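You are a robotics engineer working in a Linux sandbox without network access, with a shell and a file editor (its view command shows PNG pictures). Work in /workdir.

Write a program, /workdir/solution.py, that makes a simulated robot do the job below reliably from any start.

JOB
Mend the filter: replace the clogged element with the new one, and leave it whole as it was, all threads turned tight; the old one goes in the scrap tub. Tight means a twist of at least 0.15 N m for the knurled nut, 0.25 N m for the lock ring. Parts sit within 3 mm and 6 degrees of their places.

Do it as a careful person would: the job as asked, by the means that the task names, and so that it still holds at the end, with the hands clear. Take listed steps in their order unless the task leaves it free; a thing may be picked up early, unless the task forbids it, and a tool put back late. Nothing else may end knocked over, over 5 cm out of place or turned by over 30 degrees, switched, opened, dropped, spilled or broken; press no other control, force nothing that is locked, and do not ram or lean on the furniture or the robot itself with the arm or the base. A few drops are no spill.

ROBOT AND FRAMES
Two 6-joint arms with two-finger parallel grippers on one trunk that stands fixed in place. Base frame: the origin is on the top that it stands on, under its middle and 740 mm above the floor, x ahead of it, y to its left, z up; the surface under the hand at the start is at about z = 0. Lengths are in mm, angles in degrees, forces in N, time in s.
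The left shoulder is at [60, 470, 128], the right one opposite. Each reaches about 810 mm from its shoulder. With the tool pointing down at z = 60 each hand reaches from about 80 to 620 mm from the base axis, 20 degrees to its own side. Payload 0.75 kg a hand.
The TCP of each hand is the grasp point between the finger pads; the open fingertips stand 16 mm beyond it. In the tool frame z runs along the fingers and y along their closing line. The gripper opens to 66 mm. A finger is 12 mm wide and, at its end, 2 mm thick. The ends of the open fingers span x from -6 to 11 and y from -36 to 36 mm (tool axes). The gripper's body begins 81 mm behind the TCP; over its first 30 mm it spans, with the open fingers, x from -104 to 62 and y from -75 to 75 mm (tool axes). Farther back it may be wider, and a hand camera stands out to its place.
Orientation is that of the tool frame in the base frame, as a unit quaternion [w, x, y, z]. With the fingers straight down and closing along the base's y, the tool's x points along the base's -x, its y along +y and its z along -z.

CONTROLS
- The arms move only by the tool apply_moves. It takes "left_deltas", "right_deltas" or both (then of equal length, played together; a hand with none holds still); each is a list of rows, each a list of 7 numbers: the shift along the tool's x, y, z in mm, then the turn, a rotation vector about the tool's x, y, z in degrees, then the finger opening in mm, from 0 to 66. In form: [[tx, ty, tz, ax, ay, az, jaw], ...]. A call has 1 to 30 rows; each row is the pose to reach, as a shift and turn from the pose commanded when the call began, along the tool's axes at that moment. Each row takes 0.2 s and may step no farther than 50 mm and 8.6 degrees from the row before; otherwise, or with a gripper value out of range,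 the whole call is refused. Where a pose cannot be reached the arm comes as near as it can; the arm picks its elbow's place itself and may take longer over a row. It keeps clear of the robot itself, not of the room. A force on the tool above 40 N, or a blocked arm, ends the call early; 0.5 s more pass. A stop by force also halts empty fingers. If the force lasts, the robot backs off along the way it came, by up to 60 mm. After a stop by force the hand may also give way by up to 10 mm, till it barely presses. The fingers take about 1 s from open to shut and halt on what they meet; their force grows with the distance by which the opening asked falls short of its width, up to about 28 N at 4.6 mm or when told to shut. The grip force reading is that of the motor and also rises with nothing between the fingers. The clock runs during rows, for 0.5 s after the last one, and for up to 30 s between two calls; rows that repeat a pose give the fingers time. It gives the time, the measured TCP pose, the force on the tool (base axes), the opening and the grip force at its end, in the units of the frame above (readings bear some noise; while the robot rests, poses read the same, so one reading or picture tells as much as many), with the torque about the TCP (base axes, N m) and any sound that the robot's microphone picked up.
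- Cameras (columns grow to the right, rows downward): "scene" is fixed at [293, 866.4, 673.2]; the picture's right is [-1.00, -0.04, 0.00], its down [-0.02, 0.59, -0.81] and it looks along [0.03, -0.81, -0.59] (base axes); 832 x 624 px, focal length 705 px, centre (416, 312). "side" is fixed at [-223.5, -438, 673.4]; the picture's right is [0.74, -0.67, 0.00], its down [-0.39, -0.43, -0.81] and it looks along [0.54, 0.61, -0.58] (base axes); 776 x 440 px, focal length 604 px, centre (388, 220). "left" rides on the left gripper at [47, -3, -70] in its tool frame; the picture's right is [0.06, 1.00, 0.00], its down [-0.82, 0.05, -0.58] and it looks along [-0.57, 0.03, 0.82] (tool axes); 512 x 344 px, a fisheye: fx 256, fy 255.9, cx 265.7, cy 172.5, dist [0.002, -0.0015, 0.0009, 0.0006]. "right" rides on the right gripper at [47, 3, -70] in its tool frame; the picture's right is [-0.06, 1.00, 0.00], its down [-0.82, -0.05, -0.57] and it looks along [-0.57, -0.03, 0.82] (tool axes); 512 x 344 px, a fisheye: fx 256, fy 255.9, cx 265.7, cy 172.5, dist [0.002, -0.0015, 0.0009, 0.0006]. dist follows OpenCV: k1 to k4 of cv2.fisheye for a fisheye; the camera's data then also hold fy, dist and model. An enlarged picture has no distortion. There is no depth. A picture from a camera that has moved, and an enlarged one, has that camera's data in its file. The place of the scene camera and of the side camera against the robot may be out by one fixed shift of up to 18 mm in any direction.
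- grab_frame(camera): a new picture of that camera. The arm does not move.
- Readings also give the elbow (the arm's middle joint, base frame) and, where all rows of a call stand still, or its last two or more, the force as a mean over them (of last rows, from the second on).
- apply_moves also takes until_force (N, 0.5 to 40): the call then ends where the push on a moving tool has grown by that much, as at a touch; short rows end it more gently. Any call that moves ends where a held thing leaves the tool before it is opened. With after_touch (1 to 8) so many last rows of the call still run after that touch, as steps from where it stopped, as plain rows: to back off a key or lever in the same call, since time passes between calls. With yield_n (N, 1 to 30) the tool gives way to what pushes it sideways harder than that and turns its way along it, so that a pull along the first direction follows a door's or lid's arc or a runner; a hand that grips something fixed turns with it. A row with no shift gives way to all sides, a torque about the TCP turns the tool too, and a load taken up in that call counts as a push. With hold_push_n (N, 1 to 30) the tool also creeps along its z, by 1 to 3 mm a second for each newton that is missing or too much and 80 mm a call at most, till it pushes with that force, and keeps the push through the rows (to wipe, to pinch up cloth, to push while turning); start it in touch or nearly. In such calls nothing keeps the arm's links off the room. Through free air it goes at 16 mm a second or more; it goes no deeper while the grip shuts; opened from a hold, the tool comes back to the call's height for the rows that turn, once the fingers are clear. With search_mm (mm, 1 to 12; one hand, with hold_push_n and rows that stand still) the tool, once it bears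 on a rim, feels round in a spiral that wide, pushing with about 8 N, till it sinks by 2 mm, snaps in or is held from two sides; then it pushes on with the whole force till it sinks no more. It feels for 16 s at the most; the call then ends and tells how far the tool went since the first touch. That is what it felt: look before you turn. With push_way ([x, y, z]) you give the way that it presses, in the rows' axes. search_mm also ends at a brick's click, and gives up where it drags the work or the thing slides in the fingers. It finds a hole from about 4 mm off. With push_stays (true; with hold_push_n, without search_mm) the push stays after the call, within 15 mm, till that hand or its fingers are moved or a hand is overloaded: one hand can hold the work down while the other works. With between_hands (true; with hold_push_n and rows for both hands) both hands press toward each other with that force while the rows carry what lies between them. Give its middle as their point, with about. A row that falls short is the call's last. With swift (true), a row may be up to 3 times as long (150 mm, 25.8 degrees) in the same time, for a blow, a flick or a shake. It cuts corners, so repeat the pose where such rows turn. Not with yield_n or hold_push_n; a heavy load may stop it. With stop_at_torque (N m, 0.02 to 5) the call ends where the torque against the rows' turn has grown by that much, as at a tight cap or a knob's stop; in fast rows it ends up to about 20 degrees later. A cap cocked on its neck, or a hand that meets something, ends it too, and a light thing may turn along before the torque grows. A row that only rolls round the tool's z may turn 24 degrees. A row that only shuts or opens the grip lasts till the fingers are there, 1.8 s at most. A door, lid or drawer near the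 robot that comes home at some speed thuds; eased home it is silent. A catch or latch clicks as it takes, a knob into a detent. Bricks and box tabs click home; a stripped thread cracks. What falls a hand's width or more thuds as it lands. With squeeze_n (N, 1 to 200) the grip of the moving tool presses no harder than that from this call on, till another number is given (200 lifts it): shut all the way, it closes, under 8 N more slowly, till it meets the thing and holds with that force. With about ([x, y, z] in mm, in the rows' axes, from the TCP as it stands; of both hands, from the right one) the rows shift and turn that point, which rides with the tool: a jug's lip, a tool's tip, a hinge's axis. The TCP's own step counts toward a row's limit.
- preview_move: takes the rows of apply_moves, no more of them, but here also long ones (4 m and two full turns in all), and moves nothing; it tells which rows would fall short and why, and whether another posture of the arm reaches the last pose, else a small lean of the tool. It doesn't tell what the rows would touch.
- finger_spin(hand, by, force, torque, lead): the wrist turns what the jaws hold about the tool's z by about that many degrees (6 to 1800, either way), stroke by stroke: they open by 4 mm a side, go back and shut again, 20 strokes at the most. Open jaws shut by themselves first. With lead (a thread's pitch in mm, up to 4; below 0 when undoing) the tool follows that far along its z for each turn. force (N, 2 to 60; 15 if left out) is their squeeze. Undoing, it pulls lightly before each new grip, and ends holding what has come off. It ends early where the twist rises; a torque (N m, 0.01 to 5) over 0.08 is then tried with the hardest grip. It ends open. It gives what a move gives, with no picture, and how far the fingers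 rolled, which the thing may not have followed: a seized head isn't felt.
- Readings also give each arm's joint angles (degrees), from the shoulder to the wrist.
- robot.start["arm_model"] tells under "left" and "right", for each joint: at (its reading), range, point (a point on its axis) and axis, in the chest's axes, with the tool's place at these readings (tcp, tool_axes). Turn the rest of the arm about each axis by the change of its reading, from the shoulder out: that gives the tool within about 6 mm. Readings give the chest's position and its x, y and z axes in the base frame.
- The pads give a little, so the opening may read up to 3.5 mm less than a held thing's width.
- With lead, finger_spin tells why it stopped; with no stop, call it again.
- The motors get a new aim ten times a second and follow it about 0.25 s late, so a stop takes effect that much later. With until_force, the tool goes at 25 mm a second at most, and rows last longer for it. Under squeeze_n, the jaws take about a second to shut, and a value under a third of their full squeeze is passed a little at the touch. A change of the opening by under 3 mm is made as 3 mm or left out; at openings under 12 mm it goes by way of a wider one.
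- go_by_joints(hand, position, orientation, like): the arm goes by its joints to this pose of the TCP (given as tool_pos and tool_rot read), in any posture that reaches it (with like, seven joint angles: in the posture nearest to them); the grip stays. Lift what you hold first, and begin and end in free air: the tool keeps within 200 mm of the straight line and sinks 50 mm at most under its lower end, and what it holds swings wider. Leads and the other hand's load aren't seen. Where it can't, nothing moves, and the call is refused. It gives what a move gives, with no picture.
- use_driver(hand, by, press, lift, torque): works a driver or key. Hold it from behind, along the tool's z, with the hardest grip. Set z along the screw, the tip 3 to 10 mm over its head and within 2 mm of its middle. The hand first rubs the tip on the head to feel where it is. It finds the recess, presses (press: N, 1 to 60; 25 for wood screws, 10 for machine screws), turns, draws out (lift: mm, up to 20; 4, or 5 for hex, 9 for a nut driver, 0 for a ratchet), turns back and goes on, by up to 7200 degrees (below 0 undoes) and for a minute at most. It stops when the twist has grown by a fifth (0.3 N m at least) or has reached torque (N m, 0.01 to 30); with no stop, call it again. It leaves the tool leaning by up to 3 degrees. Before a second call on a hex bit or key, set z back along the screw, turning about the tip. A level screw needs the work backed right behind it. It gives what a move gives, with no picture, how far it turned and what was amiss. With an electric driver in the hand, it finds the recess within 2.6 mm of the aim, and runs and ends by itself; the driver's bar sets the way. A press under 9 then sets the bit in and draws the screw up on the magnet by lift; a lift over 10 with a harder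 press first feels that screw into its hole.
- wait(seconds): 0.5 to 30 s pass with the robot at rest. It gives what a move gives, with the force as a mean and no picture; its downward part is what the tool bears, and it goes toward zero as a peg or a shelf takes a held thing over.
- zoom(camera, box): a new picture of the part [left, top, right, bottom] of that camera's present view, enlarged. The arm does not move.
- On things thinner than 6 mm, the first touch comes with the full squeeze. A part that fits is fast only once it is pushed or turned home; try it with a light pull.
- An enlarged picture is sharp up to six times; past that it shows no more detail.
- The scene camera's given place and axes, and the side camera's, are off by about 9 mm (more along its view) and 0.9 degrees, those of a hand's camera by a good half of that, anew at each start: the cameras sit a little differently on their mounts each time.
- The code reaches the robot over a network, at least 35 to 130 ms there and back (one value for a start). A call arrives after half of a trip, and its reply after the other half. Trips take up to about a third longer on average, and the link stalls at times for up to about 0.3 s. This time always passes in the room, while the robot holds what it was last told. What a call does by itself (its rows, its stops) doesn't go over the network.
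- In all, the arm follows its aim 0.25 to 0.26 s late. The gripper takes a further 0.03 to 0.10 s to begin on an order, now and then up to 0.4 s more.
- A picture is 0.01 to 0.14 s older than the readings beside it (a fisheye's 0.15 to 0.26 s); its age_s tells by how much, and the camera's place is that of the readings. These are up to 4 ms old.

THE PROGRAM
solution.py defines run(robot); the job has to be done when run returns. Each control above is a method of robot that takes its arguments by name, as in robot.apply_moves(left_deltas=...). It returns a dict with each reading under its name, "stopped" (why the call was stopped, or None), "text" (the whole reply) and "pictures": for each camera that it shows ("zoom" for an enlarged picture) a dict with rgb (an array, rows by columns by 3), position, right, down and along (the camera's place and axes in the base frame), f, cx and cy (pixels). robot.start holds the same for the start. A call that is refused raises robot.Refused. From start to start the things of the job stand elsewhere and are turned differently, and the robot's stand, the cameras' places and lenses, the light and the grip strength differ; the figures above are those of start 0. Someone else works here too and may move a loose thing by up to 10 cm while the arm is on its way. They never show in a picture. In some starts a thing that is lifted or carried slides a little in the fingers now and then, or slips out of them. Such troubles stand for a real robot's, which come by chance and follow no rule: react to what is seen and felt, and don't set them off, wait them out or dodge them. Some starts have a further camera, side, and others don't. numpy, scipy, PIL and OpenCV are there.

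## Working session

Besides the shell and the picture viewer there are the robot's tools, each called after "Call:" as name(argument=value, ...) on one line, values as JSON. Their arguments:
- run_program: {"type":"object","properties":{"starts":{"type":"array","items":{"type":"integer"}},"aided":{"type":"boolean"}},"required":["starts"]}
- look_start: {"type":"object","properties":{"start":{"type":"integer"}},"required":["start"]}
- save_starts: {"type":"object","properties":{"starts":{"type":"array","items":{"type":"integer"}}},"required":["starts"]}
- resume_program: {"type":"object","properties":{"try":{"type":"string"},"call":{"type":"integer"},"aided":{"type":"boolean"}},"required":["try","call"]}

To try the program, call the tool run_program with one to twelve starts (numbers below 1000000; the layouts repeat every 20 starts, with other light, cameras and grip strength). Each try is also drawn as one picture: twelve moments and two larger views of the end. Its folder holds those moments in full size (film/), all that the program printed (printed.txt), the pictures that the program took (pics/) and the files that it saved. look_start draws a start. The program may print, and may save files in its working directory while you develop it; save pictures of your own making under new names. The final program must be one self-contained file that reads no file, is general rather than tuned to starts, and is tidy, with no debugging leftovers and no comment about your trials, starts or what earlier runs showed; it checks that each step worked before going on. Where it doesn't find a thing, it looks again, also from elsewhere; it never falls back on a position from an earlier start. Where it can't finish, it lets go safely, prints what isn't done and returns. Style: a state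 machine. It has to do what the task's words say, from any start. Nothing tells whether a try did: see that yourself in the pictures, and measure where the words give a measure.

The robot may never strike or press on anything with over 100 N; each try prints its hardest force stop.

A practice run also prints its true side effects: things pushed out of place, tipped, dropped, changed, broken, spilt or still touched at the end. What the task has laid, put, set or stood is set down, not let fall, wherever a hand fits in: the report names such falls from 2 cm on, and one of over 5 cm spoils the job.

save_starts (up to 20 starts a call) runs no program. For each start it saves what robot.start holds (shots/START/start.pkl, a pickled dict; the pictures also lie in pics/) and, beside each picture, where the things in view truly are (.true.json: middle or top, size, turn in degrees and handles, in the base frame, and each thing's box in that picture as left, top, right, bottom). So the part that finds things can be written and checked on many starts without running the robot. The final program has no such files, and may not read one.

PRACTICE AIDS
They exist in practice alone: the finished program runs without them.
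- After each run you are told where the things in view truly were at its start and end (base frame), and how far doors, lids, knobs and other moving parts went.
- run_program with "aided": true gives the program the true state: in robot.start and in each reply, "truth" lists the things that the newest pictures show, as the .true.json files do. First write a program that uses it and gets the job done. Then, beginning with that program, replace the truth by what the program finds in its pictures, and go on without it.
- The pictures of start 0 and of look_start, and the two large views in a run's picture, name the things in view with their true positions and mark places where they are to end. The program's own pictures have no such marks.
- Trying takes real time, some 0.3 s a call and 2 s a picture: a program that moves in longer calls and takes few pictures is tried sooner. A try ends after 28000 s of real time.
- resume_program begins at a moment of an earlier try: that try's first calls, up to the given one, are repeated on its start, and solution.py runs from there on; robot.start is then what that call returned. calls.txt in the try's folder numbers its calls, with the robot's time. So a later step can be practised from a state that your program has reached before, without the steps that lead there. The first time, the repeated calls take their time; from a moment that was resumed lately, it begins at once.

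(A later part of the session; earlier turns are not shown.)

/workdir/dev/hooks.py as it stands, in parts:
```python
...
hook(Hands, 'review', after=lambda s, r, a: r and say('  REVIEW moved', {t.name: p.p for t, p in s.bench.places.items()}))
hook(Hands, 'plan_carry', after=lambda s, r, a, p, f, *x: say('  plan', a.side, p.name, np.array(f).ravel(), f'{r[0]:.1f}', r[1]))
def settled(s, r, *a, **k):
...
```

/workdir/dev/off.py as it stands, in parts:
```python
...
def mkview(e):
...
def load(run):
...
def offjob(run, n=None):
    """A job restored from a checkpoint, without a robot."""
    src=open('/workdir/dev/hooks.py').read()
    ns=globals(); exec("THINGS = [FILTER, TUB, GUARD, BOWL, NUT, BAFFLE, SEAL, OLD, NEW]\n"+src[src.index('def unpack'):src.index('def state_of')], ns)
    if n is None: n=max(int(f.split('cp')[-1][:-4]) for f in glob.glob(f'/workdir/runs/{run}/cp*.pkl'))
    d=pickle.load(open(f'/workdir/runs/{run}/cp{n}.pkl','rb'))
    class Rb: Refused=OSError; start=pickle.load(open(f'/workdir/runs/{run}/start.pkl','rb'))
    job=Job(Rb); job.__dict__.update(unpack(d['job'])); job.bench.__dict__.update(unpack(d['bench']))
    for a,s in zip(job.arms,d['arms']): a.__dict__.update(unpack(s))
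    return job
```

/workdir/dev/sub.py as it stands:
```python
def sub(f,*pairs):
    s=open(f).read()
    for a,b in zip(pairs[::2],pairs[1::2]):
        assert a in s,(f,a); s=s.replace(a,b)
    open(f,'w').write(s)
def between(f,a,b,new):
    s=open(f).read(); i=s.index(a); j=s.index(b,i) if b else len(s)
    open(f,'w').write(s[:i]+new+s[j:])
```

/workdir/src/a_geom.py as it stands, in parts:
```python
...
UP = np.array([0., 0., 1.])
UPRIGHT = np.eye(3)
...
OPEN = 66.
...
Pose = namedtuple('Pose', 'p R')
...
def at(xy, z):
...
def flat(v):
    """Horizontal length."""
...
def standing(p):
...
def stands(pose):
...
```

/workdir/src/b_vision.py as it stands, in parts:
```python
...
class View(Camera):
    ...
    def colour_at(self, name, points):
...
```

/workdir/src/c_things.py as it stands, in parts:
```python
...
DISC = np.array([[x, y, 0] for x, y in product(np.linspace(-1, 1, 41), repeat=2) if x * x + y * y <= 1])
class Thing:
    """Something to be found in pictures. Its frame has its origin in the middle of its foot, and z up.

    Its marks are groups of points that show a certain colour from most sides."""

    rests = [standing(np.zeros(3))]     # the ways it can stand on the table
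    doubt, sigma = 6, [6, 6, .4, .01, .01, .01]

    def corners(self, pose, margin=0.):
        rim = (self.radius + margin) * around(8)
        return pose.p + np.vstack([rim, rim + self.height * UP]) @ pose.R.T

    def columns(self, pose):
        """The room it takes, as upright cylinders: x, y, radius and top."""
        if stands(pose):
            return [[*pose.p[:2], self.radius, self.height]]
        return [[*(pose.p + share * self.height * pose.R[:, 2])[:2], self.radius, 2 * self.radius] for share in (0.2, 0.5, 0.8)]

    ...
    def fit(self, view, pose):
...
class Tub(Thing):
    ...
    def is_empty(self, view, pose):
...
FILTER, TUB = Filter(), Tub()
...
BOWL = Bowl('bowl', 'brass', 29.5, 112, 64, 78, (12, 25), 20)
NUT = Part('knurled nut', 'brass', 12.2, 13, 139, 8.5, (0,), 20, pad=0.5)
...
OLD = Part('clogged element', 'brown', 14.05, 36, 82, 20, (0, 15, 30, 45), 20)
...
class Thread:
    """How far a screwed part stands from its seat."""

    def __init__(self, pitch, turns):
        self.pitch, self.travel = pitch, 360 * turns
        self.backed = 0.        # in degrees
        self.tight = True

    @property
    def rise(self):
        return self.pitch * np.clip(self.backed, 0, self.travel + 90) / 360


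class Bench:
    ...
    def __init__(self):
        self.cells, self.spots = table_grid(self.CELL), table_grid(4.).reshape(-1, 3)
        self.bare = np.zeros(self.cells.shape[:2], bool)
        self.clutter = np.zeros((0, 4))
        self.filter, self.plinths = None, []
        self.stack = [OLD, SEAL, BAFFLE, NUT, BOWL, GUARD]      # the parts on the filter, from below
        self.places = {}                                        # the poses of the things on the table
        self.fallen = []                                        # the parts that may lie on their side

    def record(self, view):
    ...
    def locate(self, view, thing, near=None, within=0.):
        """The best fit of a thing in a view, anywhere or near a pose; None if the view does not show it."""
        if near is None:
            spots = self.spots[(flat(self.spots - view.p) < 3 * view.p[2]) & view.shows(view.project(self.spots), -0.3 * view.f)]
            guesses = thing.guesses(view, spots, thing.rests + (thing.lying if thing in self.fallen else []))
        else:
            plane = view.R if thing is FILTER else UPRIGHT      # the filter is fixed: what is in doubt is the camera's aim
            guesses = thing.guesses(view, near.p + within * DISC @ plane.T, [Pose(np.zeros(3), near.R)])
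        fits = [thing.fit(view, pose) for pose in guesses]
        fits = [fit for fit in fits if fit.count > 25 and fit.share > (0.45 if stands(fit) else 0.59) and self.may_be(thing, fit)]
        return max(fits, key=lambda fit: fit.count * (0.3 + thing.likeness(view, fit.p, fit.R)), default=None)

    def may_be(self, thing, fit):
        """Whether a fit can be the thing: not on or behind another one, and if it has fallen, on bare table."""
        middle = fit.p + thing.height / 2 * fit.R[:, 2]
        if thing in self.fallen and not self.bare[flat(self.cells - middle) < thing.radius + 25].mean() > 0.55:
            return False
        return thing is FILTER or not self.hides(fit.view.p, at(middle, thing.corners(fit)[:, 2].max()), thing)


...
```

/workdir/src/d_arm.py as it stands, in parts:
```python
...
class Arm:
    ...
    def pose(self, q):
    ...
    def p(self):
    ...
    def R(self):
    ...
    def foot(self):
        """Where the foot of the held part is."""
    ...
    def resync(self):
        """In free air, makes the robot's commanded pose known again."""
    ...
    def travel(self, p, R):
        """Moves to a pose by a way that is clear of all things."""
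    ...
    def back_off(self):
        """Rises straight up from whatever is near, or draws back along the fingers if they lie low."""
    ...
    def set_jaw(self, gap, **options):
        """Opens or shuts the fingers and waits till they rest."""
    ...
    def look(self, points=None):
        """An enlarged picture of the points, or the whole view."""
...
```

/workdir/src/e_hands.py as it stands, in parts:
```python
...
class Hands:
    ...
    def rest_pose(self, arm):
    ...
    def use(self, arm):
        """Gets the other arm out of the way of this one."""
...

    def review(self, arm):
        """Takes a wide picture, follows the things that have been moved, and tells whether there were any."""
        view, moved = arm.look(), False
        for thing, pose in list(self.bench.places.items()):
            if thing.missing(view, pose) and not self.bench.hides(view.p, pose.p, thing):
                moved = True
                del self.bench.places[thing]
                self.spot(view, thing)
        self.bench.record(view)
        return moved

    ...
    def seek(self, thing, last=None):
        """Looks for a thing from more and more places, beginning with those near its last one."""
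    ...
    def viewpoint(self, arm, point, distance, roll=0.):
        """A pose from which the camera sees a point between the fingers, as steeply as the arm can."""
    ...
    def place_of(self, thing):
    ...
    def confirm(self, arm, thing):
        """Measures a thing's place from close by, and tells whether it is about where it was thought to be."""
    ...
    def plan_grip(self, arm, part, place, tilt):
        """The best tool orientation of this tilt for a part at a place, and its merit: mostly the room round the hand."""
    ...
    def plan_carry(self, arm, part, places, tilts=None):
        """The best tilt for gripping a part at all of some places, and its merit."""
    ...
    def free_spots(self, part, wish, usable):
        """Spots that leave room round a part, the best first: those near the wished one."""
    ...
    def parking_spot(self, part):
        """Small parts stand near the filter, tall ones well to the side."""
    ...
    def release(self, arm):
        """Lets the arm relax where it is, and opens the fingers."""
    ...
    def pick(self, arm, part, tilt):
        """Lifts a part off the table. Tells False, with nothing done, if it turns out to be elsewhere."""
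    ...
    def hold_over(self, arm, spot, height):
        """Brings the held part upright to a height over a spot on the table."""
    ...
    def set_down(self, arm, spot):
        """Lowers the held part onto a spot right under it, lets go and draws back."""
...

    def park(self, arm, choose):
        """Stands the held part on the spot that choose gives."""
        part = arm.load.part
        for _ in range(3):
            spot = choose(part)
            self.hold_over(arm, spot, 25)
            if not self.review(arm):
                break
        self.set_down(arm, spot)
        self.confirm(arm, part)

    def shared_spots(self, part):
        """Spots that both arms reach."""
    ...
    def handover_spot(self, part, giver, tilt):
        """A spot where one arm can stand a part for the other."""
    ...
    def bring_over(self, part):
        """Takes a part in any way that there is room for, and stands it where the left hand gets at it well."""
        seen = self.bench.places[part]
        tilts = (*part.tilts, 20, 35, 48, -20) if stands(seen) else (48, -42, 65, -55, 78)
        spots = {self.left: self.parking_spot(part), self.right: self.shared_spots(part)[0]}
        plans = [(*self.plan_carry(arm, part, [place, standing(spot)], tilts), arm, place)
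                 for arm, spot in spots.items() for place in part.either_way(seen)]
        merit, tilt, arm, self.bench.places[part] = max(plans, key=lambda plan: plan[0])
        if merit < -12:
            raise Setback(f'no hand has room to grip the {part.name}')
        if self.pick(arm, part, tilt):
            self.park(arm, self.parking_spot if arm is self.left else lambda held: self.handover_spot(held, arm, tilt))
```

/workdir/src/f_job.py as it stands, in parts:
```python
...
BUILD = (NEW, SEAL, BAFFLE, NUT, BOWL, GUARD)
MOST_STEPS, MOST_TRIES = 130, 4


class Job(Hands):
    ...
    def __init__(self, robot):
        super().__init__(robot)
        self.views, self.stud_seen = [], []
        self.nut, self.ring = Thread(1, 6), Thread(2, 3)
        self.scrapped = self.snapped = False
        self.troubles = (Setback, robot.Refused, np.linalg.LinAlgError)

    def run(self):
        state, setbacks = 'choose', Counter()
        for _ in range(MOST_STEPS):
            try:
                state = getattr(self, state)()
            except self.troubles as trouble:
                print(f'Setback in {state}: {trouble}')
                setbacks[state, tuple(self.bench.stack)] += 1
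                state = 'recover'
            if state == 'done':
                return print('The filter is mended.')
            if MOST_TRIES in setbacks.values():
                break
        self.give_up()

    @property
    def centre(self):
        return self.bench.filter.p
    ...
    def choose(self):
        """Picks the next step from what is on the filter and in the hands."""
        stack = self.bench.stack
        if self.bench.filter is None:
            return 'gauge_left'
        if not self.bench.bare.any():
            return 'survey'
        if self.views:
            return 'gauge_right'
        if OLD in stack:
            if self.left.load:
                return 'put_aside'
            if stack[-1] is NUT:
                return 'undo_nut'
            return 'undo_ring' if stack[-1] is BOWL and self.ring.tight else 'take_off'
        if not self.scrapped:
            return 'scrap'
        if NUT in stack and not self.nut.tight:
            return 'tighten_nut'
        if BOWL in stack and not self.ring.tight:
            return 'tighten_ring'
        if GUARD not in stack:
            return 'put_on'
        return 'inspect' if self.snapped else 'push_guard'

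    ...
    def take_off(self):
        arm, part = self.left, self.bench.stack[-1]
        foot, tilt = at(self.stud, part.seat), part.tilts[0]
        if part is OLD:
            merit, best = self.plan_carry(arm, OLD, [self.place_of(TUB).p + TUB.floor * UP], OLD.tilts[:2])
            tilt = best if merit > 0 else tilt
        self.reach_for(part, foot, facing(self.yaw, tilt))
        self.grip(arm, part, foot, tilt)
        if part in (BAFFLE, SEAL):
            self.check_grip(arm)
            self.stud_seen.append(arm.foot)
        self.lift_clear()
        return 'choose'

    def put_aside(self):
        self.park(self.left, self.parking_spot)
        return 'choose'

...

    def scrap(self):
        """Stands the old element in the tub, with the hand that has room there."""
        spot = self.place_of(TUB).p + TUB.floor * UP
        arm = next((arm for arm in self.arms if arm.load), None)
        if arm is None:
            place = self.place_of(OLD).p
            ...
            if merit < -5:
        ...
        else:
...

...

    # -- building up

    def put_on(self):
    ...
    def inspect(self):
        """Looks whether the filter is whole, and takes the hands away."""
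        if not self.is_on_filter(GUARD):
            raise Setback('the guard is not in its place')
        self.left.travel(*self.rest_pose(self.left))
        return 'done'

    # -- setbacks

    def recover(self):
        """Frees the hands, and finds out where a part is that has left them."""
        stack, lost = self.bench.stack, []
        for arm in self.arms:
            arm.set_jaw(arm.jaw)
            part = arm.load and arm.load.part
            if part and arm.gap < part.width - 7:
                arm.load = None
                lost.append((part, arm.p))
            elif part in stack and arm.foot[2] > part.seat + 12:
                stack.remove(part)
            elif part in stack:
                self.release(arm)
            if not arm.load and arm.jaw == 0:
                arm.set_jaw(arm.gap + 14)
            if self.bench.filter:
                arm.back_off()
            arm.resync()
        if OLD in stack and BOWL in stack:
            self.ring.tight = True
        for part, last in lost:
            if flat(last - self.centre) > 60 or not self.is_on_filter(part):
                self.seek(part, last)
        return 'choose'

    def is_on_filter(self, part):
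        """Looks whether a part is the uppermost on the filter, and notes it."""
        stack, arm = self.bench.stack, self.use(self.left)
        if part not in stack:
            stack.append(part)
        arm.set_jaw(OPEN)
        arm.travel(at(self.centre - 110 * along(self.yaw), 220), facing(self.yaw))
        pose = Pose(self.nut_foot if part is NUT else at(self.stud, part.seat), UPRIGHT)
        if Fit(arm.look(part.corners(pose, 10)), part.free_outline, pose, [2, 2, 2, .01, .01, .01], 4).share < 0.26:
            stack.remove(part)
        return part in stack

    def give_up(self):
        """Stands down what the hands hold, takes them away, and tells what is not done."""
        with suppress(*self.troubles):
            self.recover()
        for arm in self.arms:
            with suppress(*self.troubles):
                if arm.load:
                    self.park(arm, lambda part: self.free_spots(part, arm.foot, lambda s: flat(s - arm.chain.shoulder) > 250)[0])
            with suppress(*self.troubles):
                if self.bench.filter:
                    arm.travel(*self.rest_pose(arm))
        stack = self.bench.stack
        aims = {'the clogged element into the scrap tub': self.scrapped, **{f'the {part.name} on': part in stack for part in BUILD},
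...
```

```bash
cd /workdir; cat > /tmp/ed.py <<'E'
exec(open('dev/sub.py').read())
sub('src/c_things.py',
"        self.fallen = []                                        # the parts that may lie on their side\n", "",
"thing.rests + (thing.lying if thing in self.fallen else []))", "thing.rests + thing.lying)",
"    rests = [standing(np.zeros(3))]     # the ways it can stand on the table\n", "    rests, lying = [standing(np.zeros(3))], []      # the ways it can stand and lie on the table\n",
"and if it has fallen, on bare table", "and if it lies, on bare table",
"if thing in self.fallen and not self.bare[flat(self.cells - middle) < thing.radius + 25].mean() > 0.55:", "if not stands(fit) and not self.bare[flat(self.cells - middle) < thing.radius + 25].mean() > 0.55:")
f='src/e_hands.py'
sub(f, '''    def park(self, arm, choose):
        """Stands the held part on the spot that choose gives."""
        part = arm.load.part
        for _ in range(3):
            spot = choose(part)
''', '''    def park(self, arm):
        """Stands the held part where the hand that needs it next gets at it well."""
        part = arm.load.part
        for _ in range(3):
            spot = self.parking_spot(part) if arm is self.left and part is not OLD else self.handover_spot(part, arm, arm.load.tilt)
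''',
'''        """Takes a part in any way that there is room for, and stands it where the left hand gets at it well."""''',
'''        """Takes a part in any way that there is room for, and parks it. Tells False if it turns out to be elsewhere."""''',
'''        spots = {self.left: self.parking_spot(part), self.right: self.shared_spots(part)[0]}
''', '''        spots = {self.left: self.shared_spots(part)[0] if part is OLD else self.parking_spot(part), self.right: self.shared_spots(part)[0]}
''',
'''        if self.pick(arm, part, tilt):
            self.park(arm, self.parking_spot if arm is self.left else lambda held: self.handover_spot(held, arm, tilt))
''', '''        if not self.pick(arm, part, tilt):
            return False
        self.park(arm)
        return True
''')
f='src/f_job.py'
between(f, "    def run(self):", "    @property\n    def centre",
'''    def run(self):
        """Runs the states till the job is done, or till one step has been tried too often; a setback counts double."""
        state, tries = 'choose', Counter()
        while state != 'done':
            step = state, tuple(self.bench.stack)
            tries[step] += state != 'choose'
            if tries[step] > MOST_TRIES:
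                return self.give_up()
            try:
                state = getattr(self, state)()
            except self.troubles as trouble:
                print(f'Setback in {state}: {trouble}')
                tries[step] += 1
                state = 'recover'
        print('The filter is mended.')

''')
sub(f, "MOST_STEPS, MOST_TRIES = 130, 4\n", "MOST_TRIES = 9\n",
"        self.views, self.stud_seen = [], []\n", "        self.views, self.stud_seen = [], []\n        self.fallen = {}        # the parts that have left a hand, and where\n",
'''        if OLD in stack:
            if self.left.load:
                return 'put_aside'
''', '''        if self.fallen:
            return 'retrieve'
        if OLD in stack:
            if self.left.load:
                return 'put_aside'
''',
"[self.place_of(TUB).p + TUB.floor * UP], OLD.tilts[:2])", "[self.scrap_place()], OLD.tilts[:2])",
'''        self.park(self.left, self.parking_spot)
''', '''        for arm in self.arms:
            if arm.load:
                self.park(arm)
''',
"Pose(self.nut_foot if part is NUT else at(self.stud, part.seat), UPRIGHT)", "standing(self.nut_foot if part is NUT else at(self.stud, part.seat))",
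'''        with suppress(*self.troubles):
            self.recover()
        for arm in self.arms:
            with suppress(*self.troubles):
                if arm.load:
                    self.park(arm, lambda part: self.free_spots(part, arm.foot, lambda s: flat(s - arm.chain.shoulder) > 250)[0])
            with suppress(*self.troubles):
                if self.bench.filter:
                    arm.travel(*self.rest_pose(arm))
''', '''        for state in (self.recover, self.put_aside, self.withdraw):
            with suppress(*self.troubles):
                state()
''',
'''        self.left.travel(*self.rest_pose(self.left))
        return 'done'
''', '''        return 'withdraw'

    def withdraw(self):
        for arm in self.arms if self.bench.filter else ():
            arm.travel(*self.rest_pose(arm))
        return 'done'
''',
'''"""Looks whether the filter is whole, and takes the hands away."""''', '''"""Looks whether the filter is whole."""''')
between(f, "    def scrap(self):", "    # -- building up",
'''    def scrap_place(self):
        return standing(self.place_of(TUB).p + TUB.floor * UP)

    def scrap(self):
        """Stands the old element in the tub, with the hand that has room there."""
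        goal = self.scrap_place()
        arm = next((arm for arm in self.arms if arm.load), None)
        if arm is None:
            plans = [(*self.plan_carry(arm, OLD, [self.place_of(OLD), goal]), arm) for arm in self.arms]
            merit, tilt, arm = max(plans, key=lambda plan: plan[0])
            if merit < -5:
                self.bring_over(OLD)
            else:
                self.pick(arm, OLD, tilt)
        elif self.plan_grip(arm, OLD, goal, arm.load.tilt)[0] < 0.15 * arm.load.tilt - 5:
            self.park(arm)
        else:
            self.use(arm).travel(*self.viewpoint(arm, goal.p, 220))
            if self.confirm(arm, TUB):
                goal = self.scrap_place()
                self.hold_over(arm, goal.p, 60)
                if not self.review(arm):
                    self.set_down(arm, goal.p)
                    self.check_scrap(arm)
        return 'choose'

    def check_scrap(self, arm):
        """Looks whether the old element is in the tub, and notes it."""
        self.use(arm).set_jaw(OPEN)
        for _ in range(3):
            arm.travel(*self.viewpoint(arm, self.place_of(TUB).p, 220))
            if self.confirm(arm, TUB):
                break
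        self.scrapped = not TUB.is_empty(arm.look(), self.bench.places[TUB])
        if self.scrapped:
            self.bench.places.pop(OLD, None)
        return self.scrapped

''')
between(f, "    def recover(self):", "    def is_on_filter",
'''    def recover(self):
        """Frees the hands, and notes what has left them."""
        stack = self.bench.stack
        for arm in self.arms:
            arm.set_jaw(arm.jaw)
            part = arm.load and arm.load.part
            if part and arm.gap < part.width - 7:
                arm.load, self.fallen[part] = None, arm.p
            elif part in stack and arm.foot[2] > part.seat + 12:
                stack.remove(part)
            elif part in stack:
                self.release(arm)
            if not arm.load and arm.jaw == 0:
                arm.set_jaw(arm.gap + 14)
            if self.bench.filter:
                arm.back_off()
            arm.resync()
        if OLD in stack and BOWL in stack:
            self.ring.tight = True
        return 'put_aside'

    def retrieve(self):
        """Finds a part that has left a hand. Where it lies on its side or stands in the way, parks it."""
        part, last = next(iter(self.fallen.items()))
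        if part not in self.bench.places:
            if (flat(last - self.centre) < 70 and self.is_on_filter(part)
                    or part is OLD and self.check_scrap(self.nearer_arm(self.place_of(TUB).p))):
                del self.fallen[part]
                return 'choose'
            self.seek(part, last)
        arm = self.use(self.nearer_arm(self.bench.places[part].p))
        arm.travel(*self.viewpoint(arm, part.middle(self.bench.places[part]), 150))
        self.spot(arm.look(), part)
        place = self.bench.places[part]
        if stands(place) and flat(place.p - self.centre) > 190 or self.bring_over(part):
            del self.fallen[part]
        return 'choose'

''')
sub('src/e_hands.py', '''    def review(self, arm):''', '''    def nearer_arm(self, point):
        return min(self.arms, key=lambda arm: flat(point - arm.chain.shoulder))

    def review(self, arm):''')
sub('src/c_things.py', '''    def columns(self, pose):
        """The room it takes''', '''    def middle(self, pose):
        return pose.p + self.height / 2 * pose.R[:, 2]

    def columns(self, pose):
        """The room it takes''', "middle = fit.p + thing.height / 2 * fit.R[:, 2]", "middle = thing.middle(fit)")
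sub('dev/hooks.py', "np.array(f).ravel(), f'{r[0]:.1f}'", "[(x.p[:2].round(), stands(x)) for x in f], f'{r[0]:.1f}'")
E
python3 /tmp/ed.py; cat > /tmp/tub.py <<'E'
exec(open('/workdir/dev/off.py').read())
for run in sorted(glob.glob('runs/02[78]_*'))+['runs/029_start5']:
    run=run[5:]; L=load(run); job=offjob(run); tub=job.bench.places.get(TUB); out=[]
    ks=[k for k,e in enumerate(L) if 'confirm' in e['tag'] and np.linalg.norm(e['p']-tub.p)<420 and not e['load'] and flat(e['tp']-tub.p)<90 and e['tp'][2]>150]
    ks+=[k for k,e in enumerate(L) if 'sight' in e['tag'] and 'fingers' not in e['tag'] and flat(e['tp']-tub.p)<90][-2:]
    ks+=[k for k,e in enumerate(L) if 'glance' in e['tag'] and flat(e['tp']-tub.p)<70][-2:]
    if '029' in run: ks=[54,55,56]
    for k in ks:
        v=mkview(L[k]); f=job.bench.locate(v,TUB,tub,25)
        if f: out.append(f"{L[k]['tag'].split()[2]} {v.colour_at('red',f.p+52*DISC+15*UP).mean():.3f}")
    print(run,out)
E
python3 /tmp/tub.py
```

```text
027_start10 ['confirm 0.919', 'sight 1.000', 'sight 1.000', 'glance 1.000', 'glance 1.000']
027_start11 ['confirm 0.919', 'sight 1.000', 'sight 1.000', 'glance 1.000', 'glance 1.000']
027_start12 ['confirm 0.911', 'sight 1.000', 'sight 1.000', 'glance 1.000', 'glance 1.000']
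027_start14 ['confirm 0.883', 'sight 1.000', 'sight 1.000', 'glance 1.000', 'glance 1.000']
027_start16 ['confirm 0.913', 'sight 1.000', 'sight 1.000', 'glance 1.000', 'glance 1.000']
027_start17 ['confirm 0.918', 'sight 1.000', 'sight 1.000', 'glance 1.000', 'glance 1.000']
027_start18 ['confirm 0.919', 'sight 1.000', 'sight 1.000', 'glance 1.000', 'glance 1.000']
027_start19 ['confirm 0.893', 'sight 1.000', 'sight 1.000', 'glance 1.000', 'glance 1.000']
027_start20 ['confirm 0.920', 'sight 1.000', 'sight 1.000', 'glance 1.000', 'glance 1.000']
027_start7 ['confirm 0.888', 'sight 1.000', 'sight 1.000', 'glance 1.000', 'glance 1.000']
027_start8 ['confirm 0.915', 'sight 1.000', 'sight 1.000', 'glance 1.000', 'glance 1.000']
027_start9 ['sight 1.000', 'sight 1.000', 'glance 1.000', 'glance 1.000']
028_start21 ['confirm 0.906', 'sight 1.000', 'sight 1.000', 'glance 1.000', 'glance 1.000']
028_start22 ['confirm 0.887', 'sight 1.000', 'sight 1.000', 'glance 1.000', 'glance 1.000']
028_start23 ['confirm 0.881', 'sight 1.000', 'sight 1.000', 'glance 1.000', 'glance 1.000']
028_start24 ['confirm 0.915', 'sight 1.000', 'sight 1.000', 'glance 1.000', 'glance 1.000']
028_start25 ['confirm 0.915', 'sight 1.000', 'sight 1.000', 'glance 1.000', 'glance 1.000']
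028_start26 ['confirm 0.919', 'sight 1.000', 'sight 1.000', 'glance 1.000', 'glance 1.000']
028_start27 ['confirm 0.888', 'sight 1.000', 'sight 1.000', 'glance 1.000', 'glance 1.000']
028_start28 ['confirm 0.916', 'sight 1.000', 'sight 1.000', 'glance 1.000', 'glance 1.000']
028_start33 ['confirm 0.917', 'sight 1.000', 'sight 1.000', 'glance 1.000', 'glance 1.000']
028_start35 ['confirm 0.918', 'sight 1.000', 'sight 1.000', 'glance 1.000', 'glance 1.000']
028_start36 ['confirm 0.915', 'sight 1.000', 'sight 1.000', 'glance 1.000', 'glance 1.000']
028_start9 ['confirm 0.919', 'sight 1.000', 'sight 1.000', 'glance 1.000', 'glance 1.000']
029_start5 ['let_go 0.927', 'let_go 0.882', 'let_go 0.858']
```

```bash
cd /workdir && wc -l src/*.py dev/*.py && cat dev/mk.sh && cat dev/hooks.py && cat dev/s2.py && cat dev/s7.py
```

```text
   171 src/a_geom.py
   189 src/b_vision.py
   283 src/c_things.py
   344 src/d_arm.py
   269 src/e_hands.py
   525 src/f_job.py
    43 dev/cal1.py
    52 dev/cal2.py
    35 dev/cal3.py
    40 dev/cal4.py
     5 dev/cls.py
    27 dev/e1.py
    43 dev/e10.py
    31 dev/e11.py
    28 dev/e2.py
    21 dev/e3.py
    34 dev/e4.py
    25 dev/e5.py
    31 dev/e6.py
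    24 dev/e7.py
    25 dev/e8.py
    30 dev/e9.py
    33 dev/fing.py
   125 dev/hooks.py
    18 dev/id.py
     9 dev/id2.py
    73 dev/lib0.py
    13 dev/mos.py
    35 dev/off.py
   163 dev/px.py
    11 dev/s1.py
     2 dev/s2.py
    27 dev/s3.py
    32 dev/s4.py
    10 dev/s5.py
    16 dev/s6.py
    32 dev/s7.py
    21 dev/sag.py
     8 dev/sub.py
    66 dev/vis0.py
  2969 total
#!/bin/bash
cd /workdir; cat src/*.py dev/hooks.py dev/$1.py > solution.py; python3 -m py_compile solution.py

# ======== development hooks
from collections import Counter
import os, pickle, time, sys, traceback, warnings
warnings.filterwarnings('ignore')
np.set_printoptions(precision=2, suppress=True, linewidth=220)
LOG = []; FILE = open('log.txt', 'w'); NOW = [0.]; TRUTH = {}; KEEP = [True]
def say(*a): print(f'{NOW[0]:5.0f}', *a, file=FILE, flush=True)
THINGS = [FILTER, TUB, GUARD, BOWL, NUT, BAFFLE, SEAL, OLD, NEW]
TNAME = {'bowl': 'clear filter bowl'}
class Proxy:
    def __init__(s, robot, start=None, n=0):
        s._r, s.start, s.n, s.Refused = robot, start or robot.start, n, robot.Refused
    def __getattr__(s, name):
        def f(*a, **k):
            if NOW[0] > 2500: raise RuntimeError('too long')
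            s.n += 1; r = getattr(s._r, name)(*a, **k); s.last = r if 'left_tool_pos' in r else s.__dict__.get('last')
            NOW[0] = r.get('time') or NOW[0]
            for t in r.get('truth') or []:
                if 'centre' in t: TRUTH[t['name']] = dict(t, time=NOW[0])
            if name not in ('zoom', 'grab_frame'):
                odd = [l for l in r['text'].split('\n') if not l.startswith(('left_', 'right_', 'time', 'chest', 'left joints allow', 'right joints allow', 'stops so far'))]
                if odd: say('   NOTE', s.n, ' | '.join(odd)[:400])
            return r
        return f
def tr(name):
    t = TRUTH.get(TNAME.get(name, name))
    return '' if t is None else f"[truth {t['centre'][:2]} z{t['foot_top_z'][0]} yaw {t['yaw']} tilt {t['tilt']} age {NOW[0] - t['time']:.0f}]"
def tshow(job, *names, cam='left'):
    job.robot.grab_frame(camera=cam); say('    ', *[n + tr(n) for n in names])
def show(a, tag=''):
    r = a.robot.last; p, R = a.goal
    say(f"  {tag:12s} p={a.p} dp={a.p-p} dR={turn_of(a.R@R.T)} q6={a.q[5]:.1f} F={np.array(r[a.side+'_ft_force'])} M={a.moment} gap={a.gap}", f'foot={a.foot}' if a.load else '')
def hook(cls, name, before=None, after=None):
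    f = getattr(cls, name)
    def g(self, *a, **k):
        if before: before(self, *a, **k)
        r = f(self, *a, **k)
        if after: after(self, r, *a, **k)
        return r
    setattr(cls, name, g)
def keep(arm, view, *a, **k):
    view.id = len(LOG)
    LOG.append(dict(tag=f'{len(LOG)} {NOW[0]:.0f}s {sys._getframe(2).f_code.co_name}', png=cv2.imencode('.png', view.image.astype(np.uint8))[1], f=view.f, centre=view.centre, p=view.p, R=view.R, fisheye=view.fisheye, tp=arm.p, tR=arm.R, gap=arm.gap, load=arm.load and (arm.load.part.name, arm.load.foot, arm.load.tilt)))
hook(Arm, 'look', after=keep)
def save(): pickle.dump(LOG, open('views.pkl', 'wb'))
def fs(f): return 'None' if f is None else f"v{getattr(f.view, 'id', '-')} p={f.p} n={f.count} share={f.share:.2f} miss={np.median(f.misses):.2f} x={f.x}"
hook(Calibration, 'note', after=lambda s, r, f, **k: say('  note', s.arm.side, fs(f)) or (k and say('  errors', s.errors)))
hook(Bench, 'locate', after=lambda s, r, v, t, *a: t is FILTER or r is None and not (a and a[0]) or sys._getframe(2).f_code.co_name == 'draw_map' or say('  locate', t.name, fs(r), tr(t.name)))
hook(Hands, 'check_grip', after=lambda s, r, a: say('  grip', a.load.part.name, f'v{len(LOG) - 1}', a.load.foot, f'tilt {a.load.tilt:.1f} gap {a.gap} foot', a.foot, tr(a.load.part.name)))
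hook(Hands, 'release', before=lambda s, a: show(a, 'release'))
hook(Hands, 'grip', after=lambda s, r, a, *x: show(a, 'gripped'))
hook(Hands, 'seek', before=lambda s, t, *a: say('  SEEK', t.name))
hook(Hands, 'review', after=lambda s, r, a: r and say('  REVIEW moved', {t.name: p.p for t, p in s.bench.places.items()}))
hook(Hands, 'plan_carry', after=lambda s, r, a, p, f, *x: say('  plan', a.side, p.name, [(x.p[:2].round(), stands(x)) for x in f], f'{r[0]:.1f}', r[1]))
def settled(s, r, *a, **k):
    if NOW[0] - s.t0 > 6: say('   slow settle', f'{NOW[0] - s.t0:.0f}s', s.p - s.goal.p, 'bias', s.bias)
hook(Arm, 'settle', before=lambda s, *a, **k: setattr(s, 't0', NOW[0]), after=settled)
def pack(o):
    if any(o is t for t in THINGS): return ('@thing', THINGS.index(o))
    if isinstance(o, (Pose, Load)): return ('@' + type(o).__name__, [pack(x) for x in o])
    if isinstance(o, Thread): return ('@Thread', dict(o.__dict__))
    if isinstance(o, Counter): return ('@Counter', dict(o))
    if isinstance(o, dict): return ('@dict', [(pack(k), pack(v)) for k, v in o.items()])
    if isinstance(o, list): return [pack(x) for x in o]
    return o
def unpack(o):
    if isinstance(o, list): return [unpack(x) for x in o]
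    if isinstance(o, tuple) and o and isinstance(o[0], str) and o[0][0] == '@':
        k, v = o
        if k == '@Thread': t = Thread(1, 1); t.__dict__.update(v); return t
        return THINGS[v] if k == '@thing' else Counter(v) if k == '@Counter' else {unpack(a): unpack(b) for a, b in v} if k == '@dict' else globals()[k[1:]](*unpack(v))
    return o
def state_of(o, skip): return pack({k: v for k, v in o.__dict__.items() if k not in skip})
def checkpoint(job, name):
    start = {k: v for k, v in job.robot.start.items()}
    start['pictures'] = {k: v for k, v in start['pictures'].items() if k in ('left', 'right')}
    if not hasattr(job, '_saved'): pickle.dump(start, open('start.pkl', 'wb')); job._saved = 1
    job.left.take(job.robot.wait(seconds=0.5))
    pickle.dump(dict(n=job.robot.n, state=name, job=state_of(job, ('robot', 'bench', 'left', 'right', 'arms', '_saved', 'views', 'troubles')), bench=state_of(job.bench, ('cells', 'spots')),
                     arms=[state_of(a, ('robot', 'bench', 'chain', 'lens')) for a in job.arms]), open(f'cp{job.robot.n}.pkl', 'wb'))
    say('CHECKPOINT', name, 'call', job.robot.n, [p.name for p in job.bench.stack][-1:])
def restore(robot, run, n):
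    d = pickle.load(open(f'/workdir/runs/{run}/cp{n}.pkl', 'rb')); now = robot.start
    job = Job(Proxy(robot, pickle.load(open(f'/workdir/runs/{run}/start.pkl', 'rb')), n)); job.robot.last = now
    job.__dict__.update(unpack(d['job'])); job.bench.__dict__.update(unpack(d['bench']))
    for a, s in zip(job.arms, d['arms']):
        a.__dict__.update(unpack(s)); q = a.q; a.take(now); say('restore', a.side, a.q - q)
        if np.abs(a.q - q).max() > 0.8: a.accept(); a.resync()
    return job, d['state']
def map_png(job):
    b = job.bench; im = np.full((900, 1400, 3), 255, np.uint8); P = lambda x, y: (int(800 - y), int(800 - x))
    for x, y, r, h in b.columns(): cv2.circle(im, P(x, y), int(r), (int(230 - h * .8),) * 3, -1)
    for x, y, r, h in b.known_columns(): cv2.circle(im, P(x, y), int(r), (0, 0, 255), 2)
    cv2.imwrite('map.png', im)
hook(Job, 'gives_way', after=lambda s, r: say('  gives_way', r))
hook(Arm, 'carry', after=lambda s, r, f, **k: say('    carry', f, 'miss', s.foot - f, 'F', np.array(s.robot.last[s.side + '_ft_force'])))
def drive(job, state, stop=('done',), limit=5):
    setbacks = steps = 0
    try:
        while state not in stop:
            steps += 1; assert steps < 70
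            say('STATE', state); t0 = time.process_time()
            try: state = getattr(job, state)()
            except (Setback, job.robot.Refused) as e:
                say(traceback.format_exc()); print(f'{NOW[0]:.0f} SETBACK in', state, repr(e)); setbacks += 1
                for a in job.arms: show(a, a.side); a.look()
                job.robot.grab_frame(camera='scene'); say(*[n + tr(n) + '\n' for n in TRUTH])
                if setbacks > limit: print('GAVE UP'); job.give_up(); return
                checkpoint(job, 'recover'); state = 'recover'
            if time.process_time() - t0 > 20: say('   cpu', time.process_time() - t0)
            if state == 'choose':
                state = job.choose(); checkpoint(job, state); say('   ', *[f'{t.name} {p.p[:2]}' for t, p in job.bench.places.items()])
                if state == 'take_off' and not os.path.exists('map.png'): map_png(job)
        checkpoint(job, state); print('reached', state)
    except Exception as e:
        say(traceback.format_exc()); print('CRASHED in', state, repr(e))
    finally: save()
    return state
def twisted(a, r, c):
    if r > 0.3: a.robot.grab_frame(camera='left')
    say(f'    twist {r:.2f} miss', a.miss, 'gap', a.gap, *([tr('knurled nut' if a.load else 'lock ring')] if r > 0.3 else []))
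hook(Arm, 'twist', after=twisted)
hook(Job, 'is_on_filter', after=lambda s, r, p: say('  on filter', p.name, r, f'v{len(LOG) - 1}', tr(p.name)))
hook(Calibration, 'check', before=lambda s, n: say('  check', len(s.sightings), np.percentile(np.abs(s.residual(s.errors)), [50, 85, 100]), s.errors))
def run(robot):
    drive(Job(Proxy(robot)), 'gauge_left', limit=3)
import random
def let_go(job, arm, spot):
    part = arm.load.part; R = job.orientation(arm, part, spot, arm.load.tilt)
    route = arm.route(arm.posture(spot + 25 * UP - R @ arm.load.foot, R))
    k = random.randrange(1, max(2, int(len(route) * 0.9))); orig = arm.apply
    def apply(rows, **o):
        for r in rows[k:]: r[6] = min(66., part.width + 14)
        return orig(rows, **o)
    arm.apply = apply
    try: arm.follow(route[:k + 2])
    except Setback as e: say('  setback', e)
    del arm.apply
    at_ = arm.pose(route[k - 1]); arm.load = None; arm.set_jaw(OPEN)
    arm.move(arm.goal.p + 30 * UP); arm.resync(); arm.travel(*job.rest_pose(arm)); job.robot.wait(seconds=2)
    for cam in job.robot.start['pictures']: job.robot.grab_frame(camera=cam)
    t = TRUTH.get(TNAME.get(part.name, part.name))
    print(f"DROP {part.name} k={k}/{len(route)} from {(at_.p - job.centre).round()} ->", (np.array(t['centre'][:2]) - TRUTH['swirl vane']['centre'][:2]).round(), t['foot_top_z'], 'tilt', t['tilt'], 'age', round(NOW[0] - t['time']), *([tr('lock ring'), tr('bowl')] if part is BOWL else []))
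    p = at(np.array(t['centre'][:2]) - TRUTH['swirl vane']['centre'][:2] + job.centre[:2], 0)
    if flat(p - job.centre) > 30: job.bench.places[part] = Pose(p, UPRIGHT)
    for d in (260, 130):
        try:
            arm.travel(*job.viewpoint(arm, p, d)); v = arm.look(); LOG[-1].update(part=part.name, truth=dict(TRUTH[TNAME.get(part.name, part.name)]), near=p)
            if d == 130: v = arm.look(at(p, 20) + 62 * around(8)); LOG[-1].update(part=part.name, truth=dict(TRUTH[TNAME.get(part.name, part.name)]), near=p)
        except Setback as e: say('  no view', e)
def put_aside(job):
    let_go(job, job.left, job.parking_spot(job.left.load.part)); return 'choose'
def scrap(job):
    let_go(job, job.left, job.parking_spot(OLD) if random.random() < .5 or job.plan_grip(job.left, OLD, job.place_of(TUB).p + 4 * UP, job.left.load.tilt)[1] is None else job.place_of(TUB).p + 4 * UP); return 'done'
Job.put_aside, Job.scrap = put_aside, scrap
def run(robot):
    random.seed(int(robot.start['left_tool_pos'][0] * 100))
    drive(Job(Proxy(robot)), 'gauge_left', limit=1)
```

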